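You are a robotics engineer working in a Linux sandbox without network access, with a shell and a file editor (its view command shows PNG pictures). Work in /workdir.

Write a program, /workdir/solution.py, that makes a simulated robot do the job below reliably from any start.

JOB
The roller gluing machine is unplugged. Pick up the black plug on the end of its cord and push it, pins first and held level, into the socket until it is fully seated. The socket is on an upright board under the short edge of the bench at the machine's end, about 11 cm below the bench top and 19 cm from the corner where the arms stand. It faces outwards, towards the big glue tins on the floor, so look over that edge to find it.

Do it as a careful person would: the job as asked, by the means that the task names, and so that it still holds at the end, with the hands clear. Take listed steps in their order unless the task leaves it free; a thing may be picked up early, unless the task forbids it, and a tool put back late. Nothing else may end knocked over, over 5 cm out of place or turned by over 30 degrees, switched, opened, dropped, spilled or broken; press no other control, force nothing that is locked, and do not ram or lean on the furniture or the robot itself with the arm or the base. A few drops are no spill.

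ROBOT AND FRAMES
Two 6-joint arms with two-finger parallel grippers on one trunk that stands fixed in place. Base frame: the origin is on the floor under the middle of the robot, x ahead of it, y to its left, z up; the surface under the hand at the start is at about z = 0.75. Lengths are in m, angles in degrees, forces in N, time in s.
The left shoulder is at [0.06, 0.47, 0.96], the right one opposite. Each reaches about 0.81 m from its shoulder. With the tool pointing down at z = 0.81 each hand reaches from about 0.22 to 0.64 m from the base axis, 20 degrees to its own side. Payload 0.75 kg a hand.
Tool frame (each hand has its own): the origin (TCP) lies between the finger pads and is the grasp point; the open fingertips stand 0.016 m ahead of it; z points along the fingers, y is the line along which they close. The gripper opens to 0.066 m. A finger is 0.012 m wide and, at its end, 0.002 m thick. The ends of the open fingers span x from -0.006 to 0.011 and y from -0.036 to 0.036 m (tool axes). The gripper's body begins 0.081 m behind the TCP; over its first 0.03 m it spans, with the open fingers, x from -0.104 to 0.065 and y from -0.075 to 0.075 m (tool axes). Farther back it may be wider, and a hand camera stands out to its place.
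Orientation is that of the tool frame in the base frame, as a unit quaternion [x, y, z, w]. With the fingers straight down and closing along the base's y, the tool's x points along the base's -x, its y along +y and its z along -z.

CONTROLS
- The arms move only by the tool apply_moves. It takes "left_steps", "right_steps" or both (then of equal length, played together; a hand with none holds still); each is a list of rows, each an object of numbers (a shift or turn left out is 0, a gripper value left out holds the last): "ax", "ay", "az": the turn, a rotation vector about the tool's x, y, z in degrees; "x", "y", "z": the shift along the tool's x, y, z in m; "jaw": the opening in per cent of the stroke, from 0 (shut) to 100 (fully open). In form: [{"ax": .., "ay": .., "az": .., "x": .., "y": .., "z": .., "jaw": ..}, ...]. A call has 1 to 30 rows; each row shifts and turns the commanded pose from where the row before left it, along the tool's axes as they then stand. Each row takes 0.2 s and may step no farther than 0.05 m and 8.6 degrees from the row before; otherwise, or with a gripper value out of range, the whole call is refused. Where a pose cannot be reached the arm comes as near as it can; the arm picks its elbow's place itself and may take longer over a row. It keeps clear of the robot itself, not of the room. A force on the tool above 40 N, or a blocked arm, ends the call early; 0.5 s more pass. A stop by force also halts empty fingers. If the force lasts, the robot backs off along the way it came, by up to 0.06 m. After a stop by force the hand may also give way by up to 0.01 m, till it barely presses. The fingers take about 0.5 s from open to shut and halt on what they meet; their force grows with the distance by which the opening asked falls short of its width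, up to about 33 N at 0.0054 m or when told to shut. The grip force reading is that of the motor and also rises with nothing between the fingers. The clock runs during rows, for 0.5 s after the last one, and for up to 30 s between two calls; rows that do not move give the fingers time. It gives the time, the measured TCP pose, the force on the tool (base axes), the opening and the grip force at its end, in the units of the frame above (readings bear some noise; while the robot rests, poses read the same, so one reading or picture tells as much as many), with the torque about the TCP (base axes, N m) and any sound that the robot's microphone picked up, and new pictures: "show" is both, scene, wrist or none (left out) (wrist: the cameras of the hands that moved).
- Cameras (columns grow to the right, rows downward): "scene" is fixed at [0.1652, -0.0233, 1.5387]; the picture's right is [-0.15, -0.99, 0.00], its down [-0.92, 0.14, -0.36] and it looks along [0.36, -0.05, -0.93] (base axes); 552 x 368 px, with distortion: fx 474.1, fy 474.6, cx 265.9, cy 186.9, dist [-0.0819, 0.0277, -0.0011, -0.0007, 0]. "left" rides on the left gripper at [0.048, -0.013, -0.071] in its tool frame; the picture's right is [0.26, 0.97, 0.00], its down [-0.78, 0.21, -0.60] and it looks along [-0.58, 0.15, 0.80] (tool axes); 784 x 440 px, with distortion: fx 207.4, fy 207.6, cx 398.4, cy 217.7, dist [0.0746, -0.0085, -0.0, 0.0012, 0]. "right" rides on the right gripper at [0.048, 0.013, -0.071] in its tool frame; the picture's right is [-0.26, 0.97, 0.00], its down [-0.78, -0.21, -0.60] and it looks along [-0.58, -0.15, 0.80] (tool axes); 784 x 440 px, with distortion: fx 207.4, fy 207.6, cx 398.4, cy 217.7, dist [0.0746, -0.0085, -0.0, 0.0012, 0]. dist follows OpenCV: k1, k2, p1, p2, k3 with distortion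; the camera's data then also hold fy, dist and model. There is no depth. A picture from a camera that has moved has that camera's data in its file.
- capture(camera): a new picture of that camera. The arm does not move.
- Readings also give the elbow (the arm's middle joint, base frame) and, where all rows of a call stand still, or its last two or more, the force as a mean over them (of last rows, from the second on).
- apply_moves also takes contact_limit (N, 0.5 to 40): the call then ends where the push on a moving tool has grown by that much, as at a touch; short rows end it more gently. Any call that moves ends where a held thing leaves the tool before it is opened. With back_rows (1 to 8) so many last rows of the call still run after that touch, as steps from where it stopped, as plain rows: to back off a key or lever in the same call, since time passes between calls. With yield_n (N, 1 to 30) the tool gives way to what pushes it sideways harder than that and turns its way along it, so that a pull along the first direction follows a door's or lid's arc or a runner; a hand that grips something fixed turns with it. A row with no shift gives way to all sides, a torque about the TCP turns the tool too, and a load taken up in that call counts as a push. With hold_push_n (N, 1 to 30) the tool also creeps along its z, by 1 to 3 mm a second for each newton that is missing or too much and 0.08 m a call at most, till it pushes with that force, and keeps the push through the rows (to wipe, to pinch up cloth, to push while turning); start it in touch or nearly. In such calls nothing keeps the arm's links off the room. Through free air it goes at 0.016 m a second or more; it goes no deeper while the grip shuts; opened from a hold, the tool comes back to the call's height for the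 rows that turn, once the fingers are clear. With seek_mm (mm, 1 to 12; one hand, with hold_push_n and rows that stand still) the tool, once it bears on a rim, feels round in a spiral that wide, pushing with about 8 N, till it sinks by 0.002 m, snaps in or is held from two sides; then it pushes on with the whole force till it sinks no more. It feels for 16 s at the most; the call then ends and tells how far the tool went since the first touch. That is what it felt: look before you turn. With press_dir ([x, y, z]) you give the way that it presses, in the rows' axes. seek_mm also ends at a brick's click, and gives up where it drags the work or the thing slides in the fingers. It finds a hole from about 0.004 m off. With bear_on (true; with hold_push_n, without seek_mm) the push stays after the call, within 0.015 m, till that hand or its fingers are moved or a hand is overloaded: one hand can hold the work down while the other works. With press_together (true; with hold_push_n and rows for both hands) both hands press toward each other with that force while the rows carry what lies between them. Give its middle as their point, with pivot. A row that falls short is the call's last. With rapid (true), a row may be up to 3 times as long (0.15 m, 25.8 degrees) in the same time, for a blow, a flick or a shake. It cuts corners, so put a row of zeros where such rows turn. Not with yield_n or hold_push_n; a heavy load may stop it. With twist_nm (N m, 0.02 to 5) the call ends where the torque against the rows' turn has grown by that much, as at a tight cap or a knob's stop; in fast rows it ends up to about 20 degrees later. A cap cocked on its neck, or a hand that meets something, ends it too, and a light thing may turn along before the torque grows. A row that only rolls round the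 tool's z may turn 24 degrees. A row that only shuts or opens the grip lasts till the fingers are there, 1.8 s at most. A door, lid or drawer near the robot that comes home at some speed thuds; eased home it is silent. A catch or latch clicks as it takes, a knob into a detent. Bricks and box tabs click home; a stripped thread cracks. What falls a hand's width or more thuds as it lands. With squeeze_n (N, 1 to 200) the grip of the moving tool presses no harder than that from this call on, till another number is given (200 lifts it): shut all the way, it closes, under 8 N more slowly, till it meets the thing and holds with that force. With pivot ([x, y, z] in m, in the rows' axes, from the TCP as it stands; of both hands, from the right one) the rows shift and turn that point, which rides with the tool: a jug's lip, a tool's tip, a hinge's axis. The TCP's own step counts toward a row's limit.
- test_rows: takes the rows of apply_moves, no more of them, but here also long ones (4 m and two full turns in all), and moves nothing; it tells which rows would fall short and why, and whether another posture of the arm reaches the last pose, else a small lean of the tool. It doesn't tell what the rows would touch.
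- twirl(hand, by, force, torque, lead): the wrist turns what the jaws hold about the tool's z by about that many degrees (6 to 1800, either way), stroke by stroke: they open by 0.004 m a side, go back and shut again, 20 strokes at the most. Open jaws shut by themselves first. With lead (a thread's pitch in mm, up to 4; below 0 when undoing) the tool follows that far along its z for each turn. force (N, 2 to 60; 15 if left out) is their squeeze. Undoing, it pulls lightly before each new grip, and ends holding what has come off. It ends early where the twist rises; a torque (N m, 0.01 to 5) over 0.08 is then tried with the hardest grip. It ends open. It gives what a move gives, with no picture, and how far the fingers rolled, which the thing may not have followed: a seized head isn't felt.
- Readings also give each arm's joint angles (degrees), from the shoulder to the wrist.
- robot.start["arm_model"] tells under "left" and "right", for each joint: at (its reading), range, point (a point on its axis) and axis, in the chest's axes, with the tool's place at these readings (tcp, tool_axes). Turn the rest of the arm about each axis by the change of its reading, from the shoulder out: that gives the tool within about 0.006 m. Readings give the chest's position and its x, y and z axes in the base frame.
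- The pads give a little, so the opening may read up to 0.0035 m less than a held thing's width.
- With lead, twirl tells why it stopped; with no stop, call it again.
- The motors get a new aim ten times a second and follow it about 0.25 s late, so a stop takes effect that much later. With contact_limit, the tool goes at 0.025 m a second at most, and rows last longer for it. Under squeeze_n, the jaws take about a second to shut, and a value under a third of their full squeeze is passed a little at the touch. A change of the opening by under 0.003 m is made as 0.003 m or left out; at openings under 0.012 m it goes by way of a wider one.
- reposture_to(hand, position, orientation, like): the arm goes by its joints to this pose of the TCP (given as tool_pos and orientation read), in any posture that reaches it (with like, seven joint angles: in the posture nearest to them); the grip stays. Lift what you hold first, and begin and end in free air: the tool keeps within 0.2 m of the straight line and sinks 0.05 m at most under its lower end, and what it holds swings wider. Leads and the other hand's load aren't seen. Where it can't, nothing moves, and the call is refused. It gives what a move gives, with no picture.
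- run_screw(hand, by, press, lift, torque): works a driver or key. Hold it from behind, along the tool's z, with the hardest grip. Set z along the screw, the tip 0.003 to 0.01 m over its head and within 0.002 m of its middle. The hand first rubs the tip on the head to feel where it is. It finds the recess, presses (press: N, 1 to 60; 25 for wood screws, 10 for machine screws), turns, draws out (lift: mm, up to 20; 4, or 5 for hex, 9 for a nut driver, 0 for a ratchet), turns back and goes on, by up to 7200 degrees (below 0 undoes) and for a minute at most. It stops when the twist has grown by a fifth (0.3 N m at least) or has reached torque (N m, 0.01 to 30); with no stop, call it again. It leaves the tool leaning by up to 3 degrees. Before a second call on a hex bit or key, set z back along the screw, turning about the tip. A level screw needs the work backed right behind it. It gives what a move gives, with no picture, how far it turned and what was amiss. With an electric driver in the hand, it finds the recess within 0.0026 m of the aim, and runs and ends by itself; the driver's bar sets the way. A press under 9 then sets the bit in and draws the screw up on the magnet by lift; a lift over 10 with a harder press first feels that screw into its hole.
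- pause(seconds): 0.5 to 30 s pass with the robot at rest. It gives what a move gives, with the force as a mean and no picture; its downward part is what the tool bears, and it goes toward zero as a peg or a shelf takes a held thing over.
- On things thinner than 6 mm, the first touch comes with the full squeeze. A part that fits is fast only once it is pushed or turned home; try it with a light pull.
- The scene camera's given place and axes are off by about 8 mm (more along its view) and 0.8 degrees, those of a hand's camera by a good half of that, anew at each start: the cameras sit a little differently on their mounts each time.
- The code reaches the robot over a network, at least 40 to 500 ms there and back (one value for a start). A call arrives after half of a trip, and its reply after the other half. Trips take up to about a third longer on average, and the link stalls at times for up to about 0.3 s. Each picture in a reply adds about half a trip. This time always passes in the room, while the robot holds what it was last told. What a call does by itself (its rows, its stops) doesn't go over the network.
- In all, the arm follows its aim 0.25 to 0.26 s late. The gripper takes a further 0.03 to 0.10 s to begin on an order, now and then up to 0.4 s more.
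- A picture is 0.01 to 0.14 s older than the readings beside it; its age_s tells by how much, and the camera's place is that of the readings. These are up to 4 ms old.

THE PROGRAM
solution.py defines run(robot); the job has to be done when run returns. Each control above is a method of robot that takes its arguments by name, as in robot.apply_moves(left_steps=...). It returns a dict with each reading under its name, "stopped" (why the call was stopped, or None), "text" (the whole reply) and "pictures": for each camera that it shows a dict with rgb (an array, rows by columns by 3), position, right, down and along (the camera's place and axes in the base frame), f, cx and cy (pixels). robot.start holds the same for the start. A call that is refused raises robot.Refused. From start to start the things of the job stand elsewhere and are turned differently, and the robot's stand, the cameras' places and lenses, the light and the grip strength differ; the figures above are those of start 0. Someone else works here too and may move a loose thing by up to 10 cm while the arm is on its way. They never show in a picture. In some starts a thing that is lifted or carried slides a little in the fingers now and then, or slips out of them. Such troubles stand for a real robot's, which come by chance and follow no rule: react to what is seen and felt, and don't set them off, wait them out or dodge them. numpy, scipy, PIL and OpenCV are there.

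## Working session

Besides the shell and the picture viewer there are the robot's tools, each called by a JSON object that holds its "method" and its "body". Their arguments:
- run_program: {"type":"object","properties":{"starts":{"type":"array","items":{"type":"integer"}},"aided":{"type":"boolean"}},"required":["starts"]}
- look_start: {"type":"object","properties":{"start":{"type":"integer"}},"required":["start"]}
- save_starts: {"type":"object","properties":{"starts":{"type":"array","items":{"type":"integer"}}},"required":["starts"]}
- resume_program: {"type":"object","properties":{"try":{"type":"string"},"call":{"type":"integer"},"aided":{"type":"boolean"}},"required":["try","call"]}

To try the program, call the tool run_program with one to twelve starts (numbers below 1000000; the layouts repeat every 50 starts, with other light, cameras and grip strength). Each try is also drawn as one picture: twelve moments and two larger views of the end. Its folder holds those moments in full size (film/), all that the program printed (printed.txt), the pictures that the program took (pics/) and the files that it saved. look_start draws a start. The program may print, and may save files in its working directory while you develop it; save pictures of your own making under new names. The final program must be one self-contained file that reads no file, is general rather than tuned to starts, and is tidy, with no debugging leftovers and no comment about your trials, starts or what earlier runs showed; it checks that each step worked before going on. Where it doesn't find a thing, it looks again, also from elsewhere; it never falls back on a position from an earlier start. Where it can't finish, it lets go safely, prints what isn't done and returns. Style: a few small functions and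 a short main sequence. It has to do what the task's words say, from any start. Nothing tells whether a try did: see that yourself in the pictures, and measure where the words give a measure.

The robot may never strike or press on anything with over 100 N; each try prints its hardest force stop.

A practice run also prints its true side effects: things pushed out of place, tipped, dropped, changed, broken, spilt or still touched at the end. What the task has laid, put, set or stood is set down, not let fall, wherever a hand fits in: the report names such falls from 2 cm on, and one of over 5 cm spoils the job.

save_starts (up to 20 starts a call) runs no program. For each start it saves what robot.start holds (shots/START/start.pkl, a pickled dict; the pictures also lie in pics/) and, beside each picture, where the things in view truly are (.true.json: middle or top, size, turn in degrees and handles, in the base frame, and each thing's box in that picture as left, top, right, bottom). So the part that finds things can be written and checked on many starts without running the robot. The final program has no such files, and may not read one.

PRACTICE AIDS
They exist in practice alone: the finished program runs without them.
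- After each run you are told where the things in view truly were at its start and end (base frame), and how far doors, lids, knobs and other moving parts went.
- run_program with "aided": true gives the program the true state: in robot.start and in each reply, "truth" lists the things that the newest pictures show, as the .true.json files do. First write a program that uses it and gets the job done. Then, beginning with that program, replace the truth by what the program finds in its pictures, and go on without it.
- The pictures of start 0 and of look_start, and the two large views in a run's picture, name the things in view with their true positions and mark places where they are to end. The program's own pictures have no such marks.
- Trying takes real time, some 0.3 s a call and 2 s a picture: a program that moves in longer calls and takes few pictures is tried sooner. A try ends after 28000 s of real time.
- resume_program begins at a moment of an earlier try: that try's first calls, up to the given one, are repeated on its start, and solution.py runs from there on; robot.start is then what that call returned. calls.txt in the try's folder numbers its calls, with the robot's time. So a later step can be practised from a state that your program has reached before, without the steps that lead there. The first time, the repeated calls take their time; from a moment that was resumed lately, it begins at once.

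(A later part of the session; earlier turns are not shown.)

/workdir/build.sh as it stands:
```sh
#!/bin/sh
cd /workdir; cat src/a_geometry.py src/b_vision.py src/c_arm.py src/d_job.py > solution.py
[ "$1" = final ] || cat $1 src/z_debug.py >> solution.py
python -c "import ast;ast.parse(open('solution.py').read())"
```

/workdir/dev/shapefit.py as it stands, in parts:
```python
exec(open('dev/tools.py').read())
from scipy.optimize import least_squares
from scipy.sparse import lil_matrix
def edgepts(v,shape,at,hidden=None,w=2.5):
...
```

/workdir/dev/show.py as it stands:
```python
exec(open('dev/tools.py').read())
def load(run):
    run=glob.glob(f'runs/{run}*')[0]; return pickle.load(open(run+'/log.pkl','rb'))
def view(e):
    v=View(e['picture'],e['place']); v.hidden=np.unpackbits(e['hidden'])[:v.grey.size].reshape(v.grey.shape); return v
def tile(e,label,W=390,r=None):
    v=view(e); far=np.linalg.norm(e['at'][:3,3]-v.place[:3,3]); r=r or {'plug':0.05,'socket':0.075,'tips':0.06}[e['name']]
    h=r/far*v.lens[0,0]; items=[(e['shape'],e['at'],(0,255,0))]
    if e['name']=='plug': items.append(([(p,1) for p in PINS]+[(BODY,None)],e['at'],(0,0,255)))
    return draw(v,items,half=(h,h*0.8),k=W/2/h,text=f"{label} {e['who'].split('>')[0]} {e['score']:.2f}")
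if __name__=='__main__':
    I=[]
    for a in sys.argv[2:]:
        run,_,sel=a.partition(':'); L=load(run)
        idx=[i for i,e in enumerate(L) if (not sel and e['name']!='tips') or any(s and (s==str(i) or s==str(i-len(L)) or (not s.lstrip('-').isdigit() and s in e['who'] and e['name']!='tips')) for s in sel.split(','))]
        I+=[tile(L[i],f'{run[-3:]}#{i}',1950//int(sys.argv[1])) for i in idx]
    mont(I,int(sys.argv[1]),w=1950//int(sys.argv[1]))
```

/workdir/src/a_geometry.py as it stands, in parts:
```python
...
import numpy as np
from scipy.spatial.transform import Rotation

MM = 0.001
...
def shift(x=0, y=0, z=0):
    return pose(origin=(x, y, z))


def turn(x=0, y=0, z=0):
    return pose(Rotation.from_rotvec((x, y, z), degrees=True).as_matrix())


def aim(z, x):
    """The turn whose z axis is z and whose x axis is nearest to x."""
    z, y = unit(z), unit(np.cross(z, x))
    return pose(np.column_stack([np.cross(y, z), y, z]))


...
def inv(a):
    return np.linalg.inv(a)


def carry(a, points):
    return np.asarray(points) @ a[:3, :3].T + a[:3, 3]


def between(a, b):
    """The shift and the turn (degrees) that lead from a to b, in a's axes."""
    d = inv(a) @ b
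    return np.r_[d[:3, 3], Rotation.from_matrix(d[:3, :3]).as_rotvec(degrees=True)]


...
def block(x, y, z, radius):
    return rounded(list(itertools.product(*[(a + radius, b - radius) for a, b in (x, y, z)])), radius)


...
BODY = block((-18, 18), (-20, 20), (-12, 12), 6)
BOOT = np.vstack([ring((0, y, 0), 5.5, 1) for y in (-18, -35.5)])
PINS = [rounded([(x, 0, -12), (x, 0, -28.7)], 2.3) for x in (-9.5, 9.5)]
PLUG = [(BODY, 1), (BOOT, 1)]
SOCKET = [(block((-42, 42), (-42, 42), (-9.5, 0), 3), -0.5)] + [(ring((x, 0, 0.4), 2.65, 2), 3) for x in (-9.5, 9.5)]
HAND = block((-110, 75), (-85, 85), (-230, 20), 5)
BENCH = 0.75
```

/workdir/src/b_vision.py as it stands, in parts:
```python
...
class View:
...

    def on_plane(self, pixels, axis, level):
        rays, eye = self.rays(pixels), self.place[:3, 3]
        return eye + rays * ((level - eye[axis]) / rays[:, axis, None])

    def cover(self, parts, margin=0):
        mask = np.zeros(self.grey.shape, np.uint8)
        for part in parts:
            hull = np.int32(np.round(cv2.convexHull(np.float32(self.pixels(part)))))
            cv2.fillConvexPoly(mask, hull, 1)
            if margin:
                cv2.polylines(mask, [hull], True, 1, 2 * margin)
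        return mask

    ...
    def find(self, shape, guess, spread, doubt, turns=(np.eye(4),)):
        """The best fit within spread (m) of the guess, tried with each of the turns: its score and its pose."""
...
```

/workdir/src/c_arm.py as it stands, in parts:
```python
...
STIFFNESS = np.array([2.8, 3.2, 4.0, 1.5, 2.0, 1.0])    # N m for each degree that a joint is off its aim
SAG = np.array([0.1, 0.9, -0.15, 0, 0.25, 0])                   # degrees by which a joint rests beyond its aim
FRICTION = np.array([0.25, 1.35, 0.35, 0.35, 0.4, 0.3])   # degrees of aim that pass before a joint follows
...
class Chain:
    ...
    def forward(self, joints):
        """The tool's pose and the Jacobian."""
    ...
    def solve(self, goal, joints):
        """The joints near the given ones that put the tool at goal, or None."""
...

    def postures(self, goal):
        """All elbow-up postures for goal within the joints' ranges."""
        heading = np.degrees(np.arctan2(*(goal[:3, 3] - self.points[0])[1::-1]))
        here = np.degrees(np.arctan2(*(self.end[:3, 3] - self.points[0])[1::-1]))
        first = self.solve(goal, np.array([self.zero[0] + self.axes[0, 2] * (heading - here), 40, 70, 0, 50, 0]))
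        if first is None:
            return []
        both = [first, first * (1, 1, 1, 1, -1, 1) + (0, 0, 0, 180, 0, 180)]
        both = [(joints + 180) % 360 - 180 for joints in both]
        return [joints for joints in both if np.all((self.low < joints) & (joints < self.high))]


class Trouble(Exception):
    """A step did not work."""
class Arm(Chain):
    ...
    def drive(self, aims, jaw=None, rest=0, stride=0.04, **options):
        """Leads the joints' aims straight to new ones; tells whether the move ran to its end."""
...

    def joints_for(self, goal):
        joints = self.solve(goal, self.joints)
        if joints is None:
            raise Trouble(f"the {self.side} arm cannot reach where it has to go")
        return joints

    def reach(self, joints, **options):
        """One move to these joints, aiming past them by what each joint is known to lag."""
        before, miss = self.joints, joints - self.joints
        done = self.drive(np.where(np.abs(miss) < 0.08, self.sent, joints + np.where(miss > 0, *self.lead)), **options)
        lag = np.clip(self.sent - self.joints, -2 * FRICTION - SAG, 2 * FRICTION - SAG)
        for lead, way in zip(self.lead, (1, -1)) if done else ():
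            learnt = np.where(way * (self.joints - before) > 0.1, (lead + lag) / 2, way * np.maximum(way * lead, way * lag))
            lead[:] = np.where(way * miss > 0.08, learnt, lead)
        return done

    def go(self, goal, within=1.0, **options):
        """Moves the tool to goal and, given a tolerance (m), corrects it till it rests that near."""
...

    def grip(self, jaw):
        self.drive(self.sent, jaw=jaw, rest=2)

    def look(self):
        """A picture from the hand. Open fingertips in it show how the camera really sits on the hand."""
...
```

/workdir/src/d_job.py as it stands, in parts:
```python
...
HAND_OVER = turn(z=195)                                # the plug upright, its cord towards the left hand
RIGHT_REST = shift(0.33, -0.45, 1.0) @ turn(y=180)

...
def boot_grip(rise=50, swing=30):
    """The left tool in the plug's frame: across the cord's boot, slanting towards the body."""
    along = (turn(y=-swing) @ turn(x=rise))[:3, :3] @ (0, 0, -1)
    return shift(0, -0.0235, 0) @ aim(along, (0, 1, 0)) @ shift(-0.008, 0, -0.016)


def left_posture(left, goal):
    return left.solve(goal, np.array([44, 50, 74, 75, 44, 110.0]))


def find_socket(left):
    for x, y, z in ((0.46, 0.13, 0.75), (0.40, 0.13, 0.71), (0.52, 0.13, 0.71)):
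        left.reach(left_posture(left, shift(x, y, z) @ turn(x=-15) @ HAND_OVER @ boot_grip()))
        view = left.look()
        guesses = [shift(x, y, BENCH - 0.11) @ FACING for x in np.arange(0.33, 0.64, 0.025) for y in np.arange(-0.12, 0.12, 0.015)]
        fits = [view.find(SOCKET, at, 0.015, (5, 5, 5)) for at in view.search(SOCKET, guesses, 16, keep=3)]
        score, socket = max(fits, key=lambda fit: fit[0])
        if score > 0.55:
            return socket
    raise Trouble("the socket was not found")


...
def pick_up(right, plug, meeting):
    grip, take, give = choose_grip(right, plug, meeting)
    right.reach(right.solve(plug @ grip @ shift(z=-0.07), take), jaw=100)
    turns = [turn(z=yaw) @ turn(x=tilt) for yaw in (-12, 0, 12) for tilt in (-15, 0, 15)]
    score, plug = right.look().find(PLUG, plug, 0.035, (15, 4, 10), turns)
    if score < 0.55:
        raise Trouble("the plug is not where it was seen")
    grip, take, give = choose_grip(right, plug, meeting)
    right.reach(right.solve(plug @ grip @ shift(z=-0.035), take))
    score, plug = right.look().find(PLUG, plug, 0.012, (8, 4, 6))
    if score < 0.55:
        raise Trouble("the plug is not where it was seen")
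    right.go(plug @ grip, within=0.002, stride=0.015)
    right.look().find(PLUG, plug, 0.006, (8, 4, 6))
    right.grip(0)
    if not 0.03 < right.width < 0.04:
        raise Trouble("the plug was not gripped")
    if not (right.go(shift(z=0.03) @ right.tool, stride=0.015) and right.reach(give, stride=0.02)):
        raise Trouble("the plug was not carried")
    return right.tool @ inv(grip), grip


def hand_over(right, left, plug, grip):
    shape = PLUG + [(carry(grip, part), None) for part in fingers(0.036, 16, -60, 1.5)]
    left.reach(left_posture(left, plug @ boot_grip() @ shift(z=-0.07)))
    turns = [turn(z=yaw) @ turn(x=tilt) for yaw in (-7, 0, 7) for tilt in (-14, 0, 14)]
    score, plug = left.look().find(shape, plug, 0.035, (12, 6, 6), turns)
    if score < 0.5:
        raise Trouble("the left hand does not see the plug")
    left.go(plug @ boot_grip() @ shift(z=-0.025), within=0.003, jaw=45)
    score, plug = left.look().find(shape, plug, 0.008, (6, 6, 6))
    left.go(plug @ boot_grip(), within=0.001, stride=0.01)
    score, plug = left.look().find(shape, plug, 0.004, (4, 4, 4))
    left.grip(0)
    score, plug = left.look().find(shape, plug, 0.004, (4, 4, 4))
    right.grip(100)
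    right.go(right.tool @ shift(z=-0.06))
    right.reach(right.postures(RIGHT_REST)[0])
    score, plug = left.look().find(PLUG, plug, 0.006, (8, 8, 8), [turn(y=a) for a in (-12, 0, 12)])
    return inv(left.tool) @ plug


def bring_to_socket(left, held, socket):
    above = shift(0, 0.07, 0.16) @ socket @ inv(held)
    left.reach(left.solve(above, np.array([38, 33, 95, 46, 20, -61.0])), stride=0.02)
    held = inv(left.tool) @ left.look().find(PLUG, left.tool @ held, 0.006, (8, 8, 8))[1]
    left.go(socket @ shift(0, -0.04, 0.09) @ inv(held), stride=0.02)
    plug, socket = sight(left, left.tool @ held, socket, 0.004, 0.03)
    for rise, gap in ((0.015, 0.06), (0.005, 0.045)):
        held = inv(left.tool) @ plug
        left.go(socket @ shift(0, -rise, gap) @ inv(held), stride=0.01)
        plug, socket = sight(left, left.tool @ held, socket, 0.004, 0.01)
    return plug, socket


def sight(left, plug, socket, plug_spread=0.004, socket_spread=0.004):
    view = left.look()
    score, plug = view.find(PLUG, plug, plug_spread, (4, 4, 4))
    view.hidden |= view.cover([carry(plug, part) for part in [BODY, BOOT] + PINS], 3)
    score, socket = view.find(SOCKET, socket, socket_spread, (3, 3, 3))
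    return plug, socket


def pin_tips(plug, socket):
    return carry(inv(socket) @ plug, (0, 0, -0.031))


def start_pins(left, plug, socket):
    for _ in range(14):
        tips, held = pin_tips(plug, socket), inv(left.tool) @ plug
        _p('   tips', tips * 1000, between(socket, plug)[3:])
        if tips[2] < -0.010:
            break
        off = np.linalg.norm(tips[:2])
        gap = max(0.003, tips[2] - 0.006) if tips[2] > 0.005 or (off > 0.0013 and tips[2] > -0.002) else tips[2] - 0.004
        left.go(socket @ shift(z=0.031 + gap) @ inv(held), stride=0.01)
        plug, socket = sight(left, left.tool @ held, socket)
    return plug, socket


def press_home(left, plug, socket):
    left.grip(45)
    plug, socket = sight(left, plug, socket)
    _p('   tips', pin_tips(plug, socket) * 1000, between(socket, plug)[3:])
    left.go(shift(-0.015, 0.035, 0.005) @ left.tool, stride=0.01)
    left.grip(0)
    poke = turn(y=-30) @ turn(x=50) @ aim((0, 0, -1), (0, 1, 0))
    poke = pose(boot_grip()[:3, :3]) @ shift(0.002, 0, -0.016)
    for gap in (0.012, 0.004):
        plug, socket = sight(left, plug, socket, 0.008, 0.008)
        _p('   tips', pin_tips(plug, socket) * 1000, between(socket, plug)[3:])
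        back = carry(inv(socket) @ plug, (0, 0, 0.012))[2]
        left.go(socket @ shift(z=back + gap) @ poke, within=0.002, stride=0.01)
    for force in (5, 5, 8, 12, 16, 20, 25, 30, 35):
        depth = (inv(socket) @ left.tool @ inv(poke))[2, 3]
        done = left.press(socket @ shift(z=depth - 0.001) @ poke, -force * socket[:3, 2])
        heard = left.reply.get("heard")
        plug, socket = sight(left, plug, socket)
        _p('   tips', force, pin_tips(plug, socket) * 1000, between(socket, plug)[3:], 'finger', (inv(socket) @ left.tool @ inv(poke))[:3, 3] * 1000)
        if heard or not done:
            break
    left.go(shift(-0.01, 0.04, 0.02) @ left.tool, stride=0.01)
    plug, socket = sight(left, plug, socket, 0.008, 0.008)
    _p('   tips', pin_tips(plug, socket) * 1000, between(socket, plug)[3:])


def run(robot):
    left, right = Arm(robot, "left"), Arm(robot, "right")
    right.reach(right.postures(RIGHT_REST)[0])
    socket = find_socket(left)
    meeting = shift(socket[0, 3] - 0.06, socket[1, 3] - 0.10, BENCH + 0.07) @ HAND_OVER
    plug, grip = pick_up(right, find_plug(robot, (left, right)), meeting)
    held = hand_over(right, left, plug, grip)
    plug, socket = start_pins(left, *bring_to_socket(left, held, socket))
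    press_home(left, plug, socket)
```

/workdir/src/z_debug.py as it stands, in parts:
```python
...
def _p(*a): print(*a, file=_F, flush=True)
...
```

```bash
cd /workdir && python - <<'E'
import re
p='src/a_geometry.py'; s=open(p).read()
s=s.replace("from scipy.spatial.transform import Rotation","from scipy.optimize import least_squares\nfrom scipy.spatial.transform import Rotation")
s=s.replace("HAND = block(","PIN_TIPS = shift(z=-0.031)\nHAND = block(")
open(p,'w').write(s)
p='src/b_vision.py'; s=open(p).read()
a=s.index("    def on_plane"); b=s.index("    def cover"); s=s[:a]+s[b:]
open(p,'w').write(s)
p='src/c_arm.py'; s=open(p).read()
s=s.replace('''    def postures(self, goal):''','''    def nearest(self, goal, held, joints, damping=0.1):
        """The joints near the given ones that bring what the tool holds nearest to goal, its place before its turn."""
        def misses(trial):
            miss = between(goal, self.forward(trial)[0] @ held)
            return np.r_[3 * miss[:3] / MM, miss[3:], damping * (trial - joints)]

        low, high = self.low + 0.5, self.high - 0.5
        return least_squares(misses, np.clip(joints, low, high), bounds=(low, high), xtol=1e-6).x

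    def postures(self, goal):''')
a=s.index("    def joints_for"); b=s.index("    def reach"); s=s[:a]+s[b:]
a=s.index("    def go("); b=s.index("    def grip")
s=s[:a]+'''    def go(self, goal, held=np.eye(4), near=None, within=1.0, damping=0.1, **options):
        """Moves what the tool holds to goal and, given a tolerance (m), corrects it till it rests that near."""
        joints = self.nearest(goal, held, self.joints if near is None else np.array(near, float), damping)
        for _ in range(5):
            if not self.reach(joints, **options):
                return False
            if np.linalg.norm(between(self.tool, self.forward(joints)[0])[:3]) < within:
                break
        return True

    def press(self, goal, held, force):
        """Aims the joints so that what the tool holds, held up short of goal, pushes with the force (N, base axes)."""
        joints = self.nearest(goal, held, self.joints, 0.5)
        tool, jac = self.forward(joints)
        torques = jac.T @ np.r_[force, np.cross(tool[:3, :3] @ held[:3, 3], force)]
        return self.drive(joints - SAG + FRICTION * np.tanh(torques) + torques / STIFFNESS, rest=2)

    def relax(self):
        return self.drive(self.joints - SAG, rest=1)

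'''+s[b:]
open(p,'w').write(s)

p='src/d_job.py'; s=open(p).read()
s=s.replace('''def left_posture(left, goal):
    return left.solve(goal, np.array([44, 50, 74, 75, 44, 110.0]))


''','')
s=s.replace('''RIGHT_REST =''','''TAKING, PLUGGING = (44, 50, 74, 75, 44, 110), (38, 33, 95, 46, 20, -61)     # postures of the left arm
RIGHT_REST =''')
s=s.replace("left.reach(left_posture(left, shift(x, y, z) @ turn(x=-15) @ HAND_OVER @ boot_grip()))","left.go(shift(x, y, z) @ turn(x=-15) @ HAND_OVER @ boot_grip(), near=TAKING)")
s=s.replace("right.reach(right.solve(plug @ grip @ shift(z=-0.07), take), jaw=100)","right.go(plug @ grip @ shift(z=-0.07), near=take, jaw=100)")
s=s.replace("right.reach(right.solve(plug @ grip @ shift(z=-0.035), take))","right.go(plug @ grip @ shift(z=-0.035), near=take)")
s=s.replace("left.reach(left_posture(left, plug @ boot_grip() @ shift(z=-0.07)))","left.go(plug @ boot_grip() @ shift(z=-0.07), near=TAKING, damping=0.01)")
a=s.index("def bring_to_socket"); b=s.index("def run(robot)")
s=s[:a]+'''def bring_to_socket(left, held, socket):
    left.go(shift(0, 0.07, 0.16) @ socket, held, near=PLUGGING, damping=0.01, stride=0.02)
    held = inv(left.tool) @ left.look().find(PLUG, left.tool @ held, 0.006, (8, 8, 8))[1]
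    left.go(socket @ shift(0, -0.04, 0.09), held, stride=0.02)
    plug, socket = sight(left, left.tool @ held, socket, 0.004, 0.03)
    for rise, gap in ((0.015, 0.06), (0.005, 0.045)):
        held = inv(left.tool) @ plug
        left.go(socket @ shift(0, -rise, gap), held, stride=0.01)
        plug, socket = sight(left, left.tool @ held, socket, 0.004, 0.01)
    return plug, socket


def sight(left, plug, socket, plug_spread=0.004, socket_spread=0.004):
    view = left.look()
    score, plug = view.find(PLUG, plug, plug_spread, (4, 4, 4))
    view.hidden |= view.cover([carry(plug, part) for part in [BODY, BOOT] + PINS], 3)
    score, socket = view.find(SOCKET, socket, socket_spread, (3, 3, 3))
    _p('   tips', between(socket, plug @ PIN_TIPS) * (1e3, 1e3, 1e3, 1, 1, 1))
    return plug, socket


def start_pins(left, plug, socket):
    for _ in range(25):
        *off, gap = between(socket, plug @ PIN_TIPS)[:3]
        held = inv(left.tool) @ plug
        if gap < -0.0025:
            return plug, socket
        step = max(0.002, 0.4 * gap) if np.hypot(*off) < 0.002 or gap > 0.002 else -0.001
        left.go(socket @ shift(z=gap - step), held @ PIN_TIPS, damping=0.1 if gap > 0.005 else 0.5, stride=0.01)
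        plug, socket = sight(left, left.tool @ held, socket)
    raise Trouble("the pins did not find the holes")


def push_by_boot(left, plug, socket):
    held, start = inv(left.tool) @ plug, left.tool
    for force in (3, 6, 10, 14, 18, 22, 26, 30):
        depth = (start[:3, 3] - left.tool[:3, 3]) @ socket[:3, 2]
        done = left.press(shift(*-socket[:3, 2] * depth) @ start, np.eye(4), socket[:3, :3] @ (0, 0.3 * force, -force))
        heard = left.reply.get("heard")
        _p('   force', force)
        plug, socket = sight(left, left.tool @ inv(left.tool) @ left.tool @ held, socket)
        held = inv(left.tool) @ plug
        if heard or not done:
            break
    left.relax()
    plug, socket = sight(left, left.tool @ held, socket)
    return plug, socket


def press_home(left, plug, socket):
    left.grip(45)
    left.go(shift(-0.015, 0.04, 0.015) @ left.tool, stride=0.01, damping=0.5)
    plug, socket = sight(left, plug, socket, 0.008, 0.008)
    if between(socket, plug)[2] < 0.0135:
        return
    tip = inv(aim(boot_grip()[:3, 2], (0, 0, 1)) @ shift(0.002, 0, -0.016))
    for gap in (0.025, 0.010, 0.003):
        back = between(socket, plug)[2] + 0.012
        left.go(socket @ shift(z=back + gap), tip, within=0.002, stride=0.01, damping=0.2, jaw=0)
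        plug, socket = sight(left, plug, socket, 0.008, 0.008)
        _p('   finger', between(socket, left.tool @ tip) * (1e3, 1e3, 1e3, 1, 1, 1))
    for force in (4, 8, 12, 16, 20, 24, 28, 32, 36, 42):
        depth = between(socket, left.tool @ tip)[2]
        done = left.press(socket @ shift(z=depth), tip, -force * socket[:3, 2])
        heard = left.reply.get("heard")
        plug, socket = sight(left, plug, socket)
        _p('   finger', force, between(socket, left.tool @ tip) * (1e3, 1e3, 1e3, 1, 1, 1))
        if heard or not done:
            break
    left.relax()
    left.go(shift(-0.01, 0.04, 0.02) @ left.tool, stride=0.01, damping=0.5)
    left.grip(100)
    plug, socket = sight(left, plug, socket, 0.008, 0.008)


'''+s[b:]
s=s.replace("    press_home(left, plug, socket)\n","    press_home(left, *push_by_boot(left, plug, socket))\n")
open(p,'w').write(s)
E
cat > dev/brief.sh <<'E'
#!/bin/sh
# arm lines, tips and stops from a given step on, one line a call
for d in runs/$1*; do echo "== $d"
sed -n "/$2/,/${3:-NOTHING}/p" $d/debug.txt | python -c "
import sys,re
out=''
for l in sys.stdin:
    l=re.sub(r' +',' ',l.strip()).replace('[ ','[').replace(' ]',']')
    m=re.match(r'c\d+ t\d+ #(\d+) \S+ (\w+) ([\d.]+) .*s\) ?(.*)',l)
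    if m: out+=f' {m[2][0]}{m[3][1:]}'+(f'#{m[1]} {m[4]}' if m[2]=='plug' and '$V' else ''); continue
    m=re.match(r'(c\d+) (\w+)\S*?(\w*) (left|right) p(\[.*?\]) q(\[.*?\]) lag(\[.*?\]) w(\S+) F(\[.*?\])',l)
    if m: out+=f'\n{m[1]} {m[2][:6]} {m[3]} q{m[6]} '+(f'L{m[7]} ' if '$L' else '')+f'w{m[8]} F'+str([round(float(x)) for x in m[9][1:-1].split()]).replace(',',''); continue
    out+=(' ' if l[:4] in ('tips','fing','forc') else '\n')+l[:150]
print(out)
"; done
E
./build.sh
```

```text
(no output)
```

{"method": "run_program", "body": {"starts": [0,5,9], "aided": true}}

```text
start 0: the program ran to its end; ended at 129 s after 86 calls; force stops 1, the hardest at 40 N; side effects: none; picture: runs/022_start0/film.png
truly, at the start (base frame, m): roller gluing machine plug middle [0.467, -0.085, 0.77], turned -4.0 degrees; socket middle [0.53, -0.002, 0.64], turned -180.0 degrees; wooden mallet middle [0.795, -0.316, 0.804], turned 151.0 degrees
truly, at the end (base frame, m): roller gluing machine plug middle [0.53, 0.012, 0.64], turned 0.0 degrees; socket middle [0.53, -0.002, 0.64], turned -180.0 degrees; roller gluing machine cord middle [0.731, 0.004, 0.569]; tangle of rubber bands middle [0.715, -0.12, 0.769], turned 105.0 degrees; tangle of rubber bands middle [0.773, -0.105, 0.769], turned 105.0 degrees; tangle of rubber bands middle [0.737, -0.203, 0.769], turned 105.0 degrees; rubber band tin middle [0.766, -0.194, 0.769], turned 105.0 degrees; tangle of rubber bands middle [0.795, -0.187, 0.769], turned 105.0 degrees; wooden mallet middle [0.795, -0.316, 0.804], turned 151.0 degrees; batch card middle [0.652, -0.57, 0.759], turned 99.0 degrees; glued block of batch cards middle [0.648, -0.575, 0.755], turned 92.0 degrees; white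 work tray middle [0.665, -0.385, 0.765], turned 90.0 degrees; red tin cap middle [0.393, 0.377, 0.359], turned 93.0 degrees

start 5: the program ran to its end; ended at 111 s after 81 calls; force stops 2, the hardest at 66 N; side effects: gluer plug on the floor; picture: runs/022_start5/film.png
truly, at the start (base frame, m): roller gluing machine plug middle [0.492, -0.132, 0.771], turned 168.0 degrees; socket middle [0.48, -0.002, 0.64], turned -180.0 degrees; wooden mallet middle [0.744, -0.316, 0.804], turned 151.0 degrees; white work tray middle [0.615, -0.385, 0.765], turned 90.0 degrees; tangle of rubber bands middle [0.687, -0.204, 0.769], turned 105.0 degrees; tangle of rubber bands middle [0.709, -0.285, 0.769], turned 105.0 degrees; tangle of rubber bands middle [0.665, -0.12, 0.769], turned 105.0 degrees; rubber band tin middle [0.716, -0.195, 0.769], turned 105.0 degrees; tangle of rubber bands middle [0.745, -0.187, 0.769], turned 105.0 degrees; glue pot lid middle [0.77, -0.409, 0.834], turned 90.0 degrees; tangle of rubber bands middle [0.767, -0.269, 0.769], turned 105.0 degrees; tangle of rubber bands middle [0.723, -0.105, 0.769], turned 105.0 degrees; batch card middle [0.602, -0.57, 0.759], turned 99.0 degrees; glued block of batch cards middle [0.598, -0.575, 0.755], turned 92.0 degrees; yellow glue pot middle [0.77, -0.409, 0.793], turned 90.0 degrees; yellow pull ring middle [0.721, -0.459, 0.752], turned 98.0 degrees
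truly, at the end (base frame, m): socket middle [0.48, -0.002, 0.64], turned -180.0 degrees; tangle of rubber bands middle [0.665, -0.12, 0.769], turned 105.0 degrees; tangle of rubber bands middle [0.723, -0.105, 0.769], turned 105.0 degrees; rubber band tin middle [0.716, -0.195, 0.769], turned 105.0 degrees; tangle of rubber bands middle [0.745, -0.187, 0.769], turned 105.0 degrees; white work tray middle [0.615, -0.385, 0.765], turned 90.0 degrees; batch card middle [0.602, -0.57, 0.759], turned 99.0 degrees; glued block of batch cards middle [0.598, -0.575, 0.755], turned 92.0 degrees; wooden mallet middle [0.744, -0.316, 0.804], turned 151.0 degrees; rubber stamp middle [0.595, -0.7, 0.79], turned 90.0 degrees; tangle of rubber bands middle [0.709, -0.285, 0.769], turned 105.0 degrees

start 9: the program ran to its end; ended at 136 s after 100 calls; force stops 0; side effects: none; picture: runs/022_start9/film.png
truly, at the start (base frame, m): roller gluing machine plug middle [0.523, -0.135, 0.771], turned -85.0 degrees; socket middle [0.53, -0.052, 0.64], turned -180.0 degrees; wooden mallet middle [0.795, -0.366, 0.804], turned 151.0 degrees
truly, at the end (base frame, m): roller gluing machine plug middle [0.53, -0.033, 0.64], turned 2.0 degrees; socket middle [0.53, -0.052, 0.64], turned -180.0 degrees; roller gluing machine cord middle [0.656, -0.026, 0.688]; rubber band tin middle [0.766, -0.244, 0.769], turned 105.0 degrees; wooden mallet middle [0.795, -0.366, 0.804], turned 151.0 degrees; white work tray middle [0.665, -0.435, 0.765], turned 90.0 degrees; batch card middle [0.652, -0.62, 0.759], turned 99.0 degrees; glued block of batch cards middle [0.648, -0.625, 0.755], turned 92.0 degrees
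```

```bash
cd /workdir; dev/brief.sh 022 "start_pins"
```

```text
== runs/022_start0

c35 start_ reach q[38.4 61.9 76.8 89.7 11.8 -107.8] w9.5 F[-6 6 11] p.85 s.85 tips [0.5 1.7 8.5 0.3 -0.6 0.6]
c37 start_ reach q[38.8 61.9 76.5 90.1 11.7 -108.1] w9.5 F[-4 3 7] p.86 s.81 tips [-0.3 -1.6 3.9 -1.1 0. -0.4]
c39 start_ reach q[39.3 62. 76.3 89.7 10.7 -107.2] w9.5 F[-7 7 12] p.86 s.81 tips [-1.3 0.6 2.9 -0.4 -0.3 -0.1]
c41 start_ reach q[39.4 62.2 75.5 86.4 10.5 -104.7] w9.5 F[-6 6 10] p.86 s.82 tips [1.5 -0.4 0.9 -0. 0.3 -1.2]
c43 start_ reach q[39.7 62.4 75.5 89.5 10.5 -106.7] w9.5 F[-6 5 10] p.85 s.77 tips [-0.9 1.2 -2.4 0.6 0.1 0.]
c45 start_ reach q[39.6 62.7 75. 88.7 10.8 -105.4] w9.5 F[-7 6 11] p.85 s.78 tips [-0. 0.6 -3.2 -1. -0.7 0.2]
c47 push_b press q[39.8 62.8 74.6 87.2 10.7 -103.9] w9.5 F[-1 5 2] force 3 p.85 s.79 tips [-0. 0.2 -3.3 -0.3 -2. 0.2]
c49 push_b press q[39.9 62.8 74.5 86.6 10.8 -103.3] w9.5 F[-2 9 6] force 6 p.85 s.79 tips [0. 0.4 -3.9 0.2 -3. 0.5]
c51 push_b press q[40. 62.8 74.2 84.8 10.7 -101.4] w9.5 F[-4 12 10] force 10 p.85 s.80 tips [0.2 0.9 -6. 2. -2.7 0.8]
c53 push_b press q[40.2 63. 73.7 83.6 10.7 -100.] w9.7 F[-3 16 12] force 14 p.84 s.80 tips [0.5 0.4 -7.9 1.6 -3.4 0.5]
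c55 push_b press q[40.2 63.3 73. 82.3 11. -99.5] w9.7 F[-3 21 17] force 18 p.84 s.81 tips [0.7 0.7 -8.9 2.6 -2. 0.7]
c57 push_b press q[40.3 63.6 72.4 81.9 10.9 -98.7] w9.7 F[-3 26 19] force 22 p.83 s.81 tips [0.5 1.4 -11.5 3.7 -0.1 1.1]
!! 59 push_by_boot>press>drive stopped in row 2 (left hand): the force on the tool passed its limit at 40 N (the readings are from after the stop); th
c59 push_b press q[40.2 63.6 72.4 82.6 11. -100.] w9.7 F[2 0 -1] force 26 p.82 s.79 tips [0.2 1. -11.4 3.1 1. 1.3]
c61 push_b relax q[40.2 63.6 72.4 79.7 10.9 -96.8] w9.5 F[6 -3 -8] p.84 s.80 tips [0.2 1.1 -11.6 1.1 0.1 1.4]
c63 press_ grip q[40.2 63.6 72.5 82.1 10.8 -98.7] w29.5 F[7 -5 -10]
c64 press_ reach q[37.7 56.2 83.2 81.3 12.3 -99.6] w29.5 F[8 -9 -15] p.80 s.81 tips [0.6 1.3 -12.6 -1.6 -0.1 1.8]
c66 press_ reach q[36.9 63.6 75.4 63.7 12.2 -120.8] w0.0 F[-8 4 10]
c67 press_ reach q[36.9 64. 75.4 64.3 12.1 -121.6] w0.0 F[-9 4 11] p.49 s.71 tips [-0. 0.8 -11.4 -1.4 -0.3 2.1] finger [1.9 0.7 58.4 1.4 -1.9 1.9]
c69 press_ reach q[38.2 65.2 73. 64.5 12.5 -121.6] w0.0 F[-7 5 11] p.78 s.79 tips [0.5 1.8 -14.1 -1.6 -0.6 0.8] finger [-1.1 0.2 41.1 0.6 -0.6 1.4]
c71 press_ reach q[38.8 66.1 71.5 65.1 12.3 -121.7] w0.0 F[-9 6 11] p.79 s.81 tips [1.5 1.8 -14.1 -1.6 -2.1 0.1] finger [-0.3 0.8 33. 0.2 -0.3 1.1]
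c73 press_ press q[39.2 66.1 71. 62.4 12.2 -119.3] w0.0 F[1 4 -5] p.81 s.82 tips [1.8 0.6 -14.3 -1.5 -3.1 -0.4] finger 4 [-0.1 -0.7 30.8 0.7 0.3 0.9]
c75 press_ press q[39.3 66.1 70.5 58.7 12.2 -115.1] w0.0 F[1 8 -7] p.82 s.82 tips [2.3 -0.5 -14. -1.9 -4.2 -1.3] finger 8 [0.9 -1.9 30. 1.2 0. 1.2]
c77 press_ press q[39.4 66.1 70. 56.3 12.1 -112.1] w0.0 F[2 10 -9] p.82 s.82 tips [2.2 0. -16. -1.7 -3.3 -1.1] finger 12 [2.1 -3.1 28.9 1.4 -0.7 1.4]
c79 press_ press q[39.6 66.1 69.9 56.5 12.2 -112.7] w0.0 F[3 14 -7] p.82 s.83 tips [1.9 -0.3 -17.2 -1.6 -2.7 -0.6] finger 16 [1.3 -4.1 27. 1.7 -0.2 1.3]
!! 81 press_home>press>drive None snap []
c81 press_ press q[39.9 66.2 69.3 55. 12.3 -110.7] w0.0 F[3 17 -7] p.80 s.84 tips [3.6 0.1 -21.9 -2.5 -3.8 -2.2] finger 20 [1.1 -6.3 23.2 1.5 -0.2 1.4]
c83 press_ relax q[39.9 66.1 69.6 55.5 12.3 -110.7] w0.0 F[9 -6 -10]
c84 press_ reach q[37.2 58.2 80.4 55.5 13.5 -112.6] w0.0 F[11 -8 -14]
c85 press_ grip q[37.1 58.1 80.6 55.1 13.8 -111.8] w65.9 F[9 -6 -12] t.68 p.70 s.85 tips [5.8 1. -23.3 -2.5 -6.7 -1.2]
== runs/022_start5

c38 start_ reach q[37. 59.2 83.6 103.5 23. -121.7] w9.5 F[-9 8 9] p.72 s.80 tips [-0.5 0.3 8.7 0.5 -0.9 0.2]
c40 start_ reach q[37.1 59.7 82.7 102. 23.7 -121.5] w9.5 F[-11 7 8] p.72 s.77 tips [-1.9 0.4 4.7 1. 0.6 -0.5]
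c42 start_ reach q[37.1 60.1 82.2 102.9 24.2 -121.] w9.5 F[-10 8 9] p.72 s.80 tips [0.2 0.4 2.4 -0.6 -0.1 0.1]
c44 start_ reach q[37.3 60.2 81.9 103.1 24. -120.9] w9.5 F[-11 10 9] p.77 s.79 tips [0.4 1.1 -0.5 0.4 -0.2 0.4]
c46 start_ reach q[37.4 60.3 81.6 103.6 24.1 -121.6] w9.5 F[-8 7 7] p.75 s.80 tips [0.6 0.5 -3.1 1.3 0.3 0.1]
c48 push_b press q[37.6 60.3 81.6 102.8 23.9 -120.3] w9.5 F[0 4 -3] force 3 p.78 s.80 tips [-0.9 1.6 -2.9 2. -0.3 0.6]
c50 push_b press q[37.8 60.4 81.1 102.3 23.9 -119.8] w9.5 F[0 6 -5] force 6 p.82 s.82 tips [0.1 1.9 -3.2 5.2 -2.5 0.5]
c52 push_b press q[38.2 60.4 80.5 102.1 24. -119.7] w9.7 F[-1 10 -3] force 10 p.77 s.82 tips [0.4 1.5 -4.8 10.8 -4.4 0.6]
c54 push_b press q[38.5 60.4 80. 101.2 24. -118.8] w9.7 F[-5 17 -2] force 14 p.76 s.82 tips [0.4 1.2 -4.2 16.2 -5.2 0.8]
c56 push_b press q[38.6 60.4 79.8 100.6 23.7 -118.2] w9.7 F[-15 32 6] force 18 p.76 s.82 tips [0.3 1.6 -4.1 17.4 -4.9 1.2]
!! 58 push_by_boot>press>drive stopped in row 2 (left hand): the force on the tool passed its limit at 40 N (the readings are from after the stop); th
c58 push_b press q[38.7 60.4 79.6 100.2 23.3 -117.7] w9.5 F[1 -2 -1] force 22 p.76 s.82 tips [0.1 2. -4.1 17.8 -4.7 2.2]
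c60 push_b relax q[38.6 60.4 79.6 100.3 23.4 -117.8] w9.7 F[7 -7 -7] p.77 s.82 tips [0.2 2.3 -3.9 17.6 -5. 3.1]
c62 press_ grip q[38.5 60.4 79.7 100.8 23.4 -118.3] w29.4 F[5 -5 -6]
!! 63 press_home>go>reach>drive None thud []
c63 press_ reach q[35.4 53.5 90.3 100.9 26. -121.8] w29.6 F[11 -8 -12] p.12 s.86 tips [-10.7 15.3 -4.9 17.5 -1.9 1.1]
c65 press_ reach q[36.9 59.9 85.2 94.6 17.9 -144.6] w0.0 F[-7 7 11]
c66 press_ reach q[36.8 60.4 84.7 94.1 17.9 -144.9] w0.0 F[-6 7 10] p.00 s.65 tips [-13.8 10.4 -15.9 17.5 -1.9 1.] finger [-2.1 -0.5 58.3 2.3 0.8 2.]
c68 press_ reach q[38.7 62.1 81.4 97.6 16.7 -145.3] w0.0 F[-8 8 11] p.00 s.80 tips [-2. 4.7 -23.1 17.7 -2.1 0.9] finger [1. -1.4 36.8 0.7 -0.5 0.9]
c70 press_ reach q[40.1 63.2 79.1 98.9 15.9 -145.5] w0.0 F[-6 10 10] p.00 s.83 tips [0.2 -1.2 -24.2 17.9 -1.9 0.8] finger [0.8 -1.6 22.1 0.2 -0.1 0.2]
c72 press_ press q[40.6 62.8 79. 99.9 16.3 -146.5] w0.0 F[-1 1 -6] p.14 s.85 tips [2.3 -6. -28. 17.3 -2.1 1.6] finger 4 [-1. -7.8 14.8 -1. 0.6 -0.]
c74 press_ press q[41.8 62.5 77.9 99.7 16.2 -146.2] w0.0 F[-2 5 -6] p.17 s.88 tips [1.5 -11.8 -30.5 17.1 -1.7 0.1] finger 8 [-3.8 -16.4 0.2 -2.2 1.5 -1.2]
!! 76 press_home>press>drive stopped in row 3 (left hand): the force on the tool passed its limit at 66 N (the readings are from after the stop); the 
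c76 press_ press q[42.8 62.4 78.1 102.2 13.3 -150.7] w0.2 F[-20 33 16] p.19 s.88 tips [2.8 -10.3 -33. 17.2 -1.5 -0.5] finger 12 [-3.7 -16. 0.3 -1.9 1.1 -1.7]
c78 press_ relax q[41.5 62.5 77.9 100.6 16.8 -145.1] w0.0 F[2 -3 -4]
c79 press_ reach q[37.7 55.5 88. 98.8 20.9 -144.5] w0.0 F[9 -9 -14]
c80 press_ grip q[37.6 55.4 88.2 98.7 21.2 -144.4] w65.9 F[9 -9 -14] t.51 p.15 s.87 tips [-5.2 -8.5 -37.1 16.7 -1.9 0.1]
== runs/022_start9

c35 start_ reach q[41.6 69.6 57.5 44.9 21.3 -65.7] w9.5 F[-15 14 10] p.84 s.86 tips [0. 0.5 7. -0.7 -0. -0.3]
c37 start_ reach q[42.2 69.7 57.3 42.1 20.4 -62.8] w9.5 F[14 -9 -15] p.83 s.85 tips [-1.1 0.9 4.8 -0.3 -0.4 -0.7]
c39 start_ reach q[42.7 69.5 57.7 41.5 18.9 -61.2] w9.5 F[16 -11 -16] p.84 s.84 tips [-0. -1.1 2.6 -0.8 -0.8 -1.3]
c41 start_ reach q[43. 69.4 58.1 41. 17.7 -61.1] w9.5 F[17 -11 -16] p.86 s.84 tips [0.7 -0.3 1.5 0.1 -0.8 -2.]
c43 start_ reach q[43.2 69.3 58.3 41.9 17.1 -60.9] w9.5 F[17 -11 -15] p.86 s.81 tips [0.1 -1. -0.8 -0.3 -1.7 -1.7]
c45 start_ reach q[43.6 69.4 58.7 41.7 16.1 -60.9] w9.5 F[-3 4 8] p.85 s.82 tips [-1.3 0.9 -0.5 -0.4 -2.1 -2.4]
c47 start_ reach q[43.7 69.6 58.4 41.9 15.7 -61.1] w9.5 F[-10 11 11] p.87 s.81 tips [0.5 1.1 -3.2 0.2 -1.7 -2.5]
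c49 push_b press q[43.8 69.6 58.2 42. 15.6 -61.] w9.5 F[-10 11 7] force 3 p.87 s.81 tips [0.5 0.7 -3.5 0.9 -3.1 -2.]
c51 push_b press q[44.1 69.6 58.1 40.6 15.4 -59.2] w9.5 F[-10 14 10] force 6 p.86 s.81 tips [0.7 1.2 -5.1 3.1 -8. 0.]
c53 push_b press q[44.6 69.6 58.2 40.2 13.6 -58.7] w9.4 F[-5 15 11] force 10 p.87 s.82 tips [0.8 0.9 -5.2 5.7 -6.5 0.1]
c55 push_b press q[45.1 69.7 58.3 38.3 11.6 -56.7] w9.6 F[0 16 10] force 14 p.85 s.80 tips [0.5 0.8 -5. 7.2 -4. 0.4]
c57 push_b press q[45.5 69.7 58.9 39.1 9.4 -57.] w9.7 F[6 14 10] force 18 p.85 s.80 tips [0.4 0.8 -4.6 7.4 -3.5 0.7]
c59 push_b press q[45.8 69.7 59.3 37.8 8.2 -55.3] w9.7 F[8 17 11] force 22 p.84 s.79 tips [0.6 1.3 -5.9 8.7 -2.8 1.1]
c61 push_b press q[45.8 69.7 59.4 38.7 8.1 -56.4] w9.7 F[6 20 12] force 26 p.84 s.79 tips [0.4 1. -5. 7.9 -3.4 0.7]
c63 push_b press q[45.8 69.7 59.4 39.6 8.1 -57.2] w9.7 F[9 21 12] force 30 p.85 s.79 tips [0.4 1. -5.1 8.1 -3.4 0.6]
c65 push_b relax q[45.9 69.7 59.3 40.1 8. -57.6] w9.7 F[-7 5 4] p.85 s.79 tips [0.3 0.8 -4.5 7.2 -3.4 0.8]
c67 press_ grip q[45.5 69.7 59.3 40.5 8. -57.9] w29.5 F[-5 2 2]
c68 press_ reach q[44. 60.9 72.6 40.8 7.7 -60.] w29.6 F[11 -7 -14] p.79 s.83 tips [0.2 3.5 -6.8 1.4 -4.3 3.1]
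c70 press_ reach q[42.3 69.5 62.5 30. 13.9 -86.8] w0.0 F[-15 10 10]
c71 press_ reach q[42.2 69.4 63.2 32.4 13.3 -88.7] w0.0 F[1 -1 3] p.71 s.68 tips [-0.1 0.6 -3.3 1.2 -4.8 1.] finger [0.7 -3. 66.5 2.6 -4.1 -2.]
c73 press_ reach q[45.2 69.3 66.3 34.2 3.5 -89.5] w0.0 F[1 1 6] p.79 s.72 tips [-0.4 1.2 -5.3 0.5 -5.8 -0.2] finger [-7.7 -1.4 45.4 1.5 -6.1 -8.1]
c75 press_ reach q[45.4 69.3 66.1 35.5 2.7 -90.1] w0.0 F[-8 3 13] p.80 s.70 tips [0.5 2.4 -8.5 -0.2 -6.4 -0.6] finger [-4.4 -2.7 39.9 0.9 -6.4 -8.3]
c77 press_ press q[45.6 69.6 65.5 39.7 3.9 -94.4] w0.0 F[-1 -1 -7] p.82 s.70 tips [1.3 3.8 -10.7 -0.8 -7.1 -0.4] finger 4 [-7.5 -0. 35.9 0.8 -5.4 -7.4]
c79 press_ press q[45.8 69.5 64.9 38.2 4. -92.5] w0.0 F[-2 4 -6] p.83 s.73 tips [1.5 0.4 -8.9 -0.8 -5.4 -1.] finger 8 [-6.3 -7. 35.5 0.3 -5.4 -7.6]
c81 press_ press q[46.4 69.4 65.1 35.2 2.6 -89.1] w0.0 F[1 6 -6] p.84 s.80 tips [2. 0.6 -13.6 -0.1 -3.6 -0.4] finger 12 [-7.2 -10.8 31.2 0. -6.2 -8.2]
c83 press_ press q[46.5 69.4 64.9 36.6 2.5 -90.5] w0.0 F[3 8 -7] p.85 s.81 tips [1.7 0.7 -14.6 0.3 -2.9 -0.4] finger 16 [-7.2 -11.5 29.7 0. -6.3 -8.5]
c85 press_ press q[46.7 69.5 64.9 33.8 1.8 -88.] w0.0 F[9 9 -12] p.86 s.82 tips [1.6 0.9 -15.6 0.5 -2.2 -0.1] finger 20 [-5.8 -13.1 28.6 0.1 -6.5 -9.2]
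c87 press_ press q[46.7 69.5 64.7 33.4 1.9 -87.6] w0.0 F[8 10 -11] p.85 s.81 tips [1.2 0.9 -15.3 1.1 -1.7 0.] finger 24 [-5.9 -13.3 28.6 0.2 -6.5 -9.3]
c89 press_ press q[46.7 69.6 64.7 30.1 1.8 -84.1] w0.0 F[6 13 -9] p.86 s.82 tips [1.3 1.5 -16.2 1.1 -1.7 0.] finger 28 [-6.2 -12.7 27.8 -0. -7.1 -9.3]
c91 press_ press q[46.7 69.5 64.7 30.7 2. -84.8] w0.0 F[8 12 -9] p.86 s.81 tips [1.1 1.1 -15.8 1. -1.2 0.2] finger 32 [-6. -13.1 28.3 -0.1 -6.7 -9.3]
c93 press_ press q[46.7 69.6 64.6 31. 1.7 -84.8] w0.0 F[12 13 -11] p.86 s.82 tips [1.1 1. -15.7 0.9 -1.1 0.4] finger 36 [-5.1 -13.8 28.3 -0.5 -6.8 -9.2]
c95 press_ press q[46.7 69.6 64.6 30.1 1.8 -84.5] w0.0 F[18 15 -16] p.85 s.83 tips [1.1 1.2 -16.1 1.2 -1.7 -0.3] finger 42 [-4.6 -14.2 27.5 -0.4 -7. -9.7]
c97 press_ relax q[46.6 69.4 64.7 31.5 1.7 -85.7] w0.0 F[-2 1 -3]
c98 press_ reach q[44.8 60.7 77.1 40.1 0.9 -96.1] w0.0 F[12 -6 -16]
c99 press_ grip q[44.8 60.7 77.1 28.4 1. -84.2] w66.0 F[10 -5 -15] t.65 p.76 s.84 tips [1.1 1.3 -16.6 -1.1 -0.7 0.9]
```

```bash
cd /workdir && cat > dev/depth.py <<'E'
exec(open('dev/show.py').read().split("if __name__")[0])
for run in sys.argv[1:]:
    L=load(run); out=[]
    for a,b in zip(L,L[1:]):
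        if a['name']=='plug' and b['name']=='socket' and a['call']==b['call']:
            t=a['truth']; p=t['roller gluing machine plug']; s=t['socket']; d=between(b['at'],a['at']@PIN_TIPS)
            if d[2]<0.005: out.append(f"c{a['call']} {d[2]*1000:.1f}/{(p['centre'][1]-s['centre'][1])*1000-33:.0f} t{p['tilt']} z{(p['centre'][2]-.64)*1000:.0f}")
    print(run,' | '.join(out))
E
python dev/depth.py 022_start0 022_start5 022_start9; python dev/show.py 6 022_start0:38,39,56,57,58,59,60,61,72,73,75,76
```

```text
022_start0 c38 3.9/4 t91 z2 | c40 2.9/3 t91 z0 | c42 0.9/1 t90 z1 | c44 -2.4/-1 t91 z-1 | c46 -3.2/-3 t91 z0 | c48 -3.3/-5 t89 z0 | c50 -3.9/-5 t89 z0 | c52 -6.0/-6 t88 z1 | c54 -7.9/-8 t88 z1 | c56 -8.9/-9 t87 z1 | c58 -11.5/-11 t87 z1 | c60 -11.4/-11 t87 z1 | c62 -11.6/-11 t90 z0 | c65 -12.6/-11 t92 z-1 | c68 -11.4/-11 t92 z-1 | c70 -14.1/-11 t92 z-1 | c72 -14.1/-11 t92 z-1 | c74 -14.3/-12 t90 z0 | c76 -14.0/-13 t90 z0 | c78 -16.0/-14 t89 z0 | c80 -17.2/-16 t89 z0 | c82 -21.9/-19 t90 z0 | c86 -23.3/-19 t90 z0
022_start5 c41 4.7/6 t90 z1 | c43 2.4/3 t91 z0 | c45 -0.5/1 t91 z0 | c47 -3.1/-1 t91 z1 | c49 -2.9/-1 t90 z0 | c51 -3.2/-2 t86 z1 | c53 -4.8/-4 t80 z3 | c55 -4.2/-5 t73 z5 | c57 -4.1/-5 t73 z6 | c59 -4.1/-4 t73 z5 | c61 -3.9/-4 t74 z5 | c64 -4.9/117 t135 z-611 | c67 -15.9/97 t90 z-622 | c69 -23.1/97 t90 z-622 | c71 -24.2/97 t90 z-622 | c73 -28.0/97 t90 z-622 | c75 -30.5/97 t90 z-622 | c77 -33.0/97 t90 z-622 | c81 -37.1/97 t90 z-622
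022_start9 c38 4.8/5 t91 z0 | c40 2.6/3 t91 z1 | c42 1.5/2 t91 z1 | c44 -0.8/0 t91 z2 | c46 -0.5/-1 t91 z-1 | c48 -3.2/-2 t91 z0 | c50 -3.5/-3 t90 z0 | c52 -5.1/-4 t88 z1 | c54 -5.2/-5 t85 z2 | c56 -5.0/-5 t82 z2 | c58 -4.6/-6 t82 z3 | c60 -5.9/-6 t82 z3 | c62 -5.0/-6 t82 z3 | c64 -5.1/-6 t82 z3 | c66 -4.5/-6 t82 z3 | c69 -6.8/-5 t92 z-1 | c72 -3.3/-5 t92 z-1 | c74 -5.3/-5 t92 z-1 | c76 -8.5/-5 t92 z-1 | c78 -10.7/-5 t92 z-1 | c80 -8.9/-7 t90 z0 | c82 -13.6/-12 t89 z0 | c84 -14.6/-13 t89 z0 | c86 -15.6/-14 t89 z0 | c88 -15.3/-14 t89 z0 | c90 -16.2/-14 t89 z0 | c92 -15.8/-14 t89 z0 | c94 -15.7/-14 t89 z0 | c96 -16.1/-14 t89 z0 | c100 -16.6/-14 t91 z0
```

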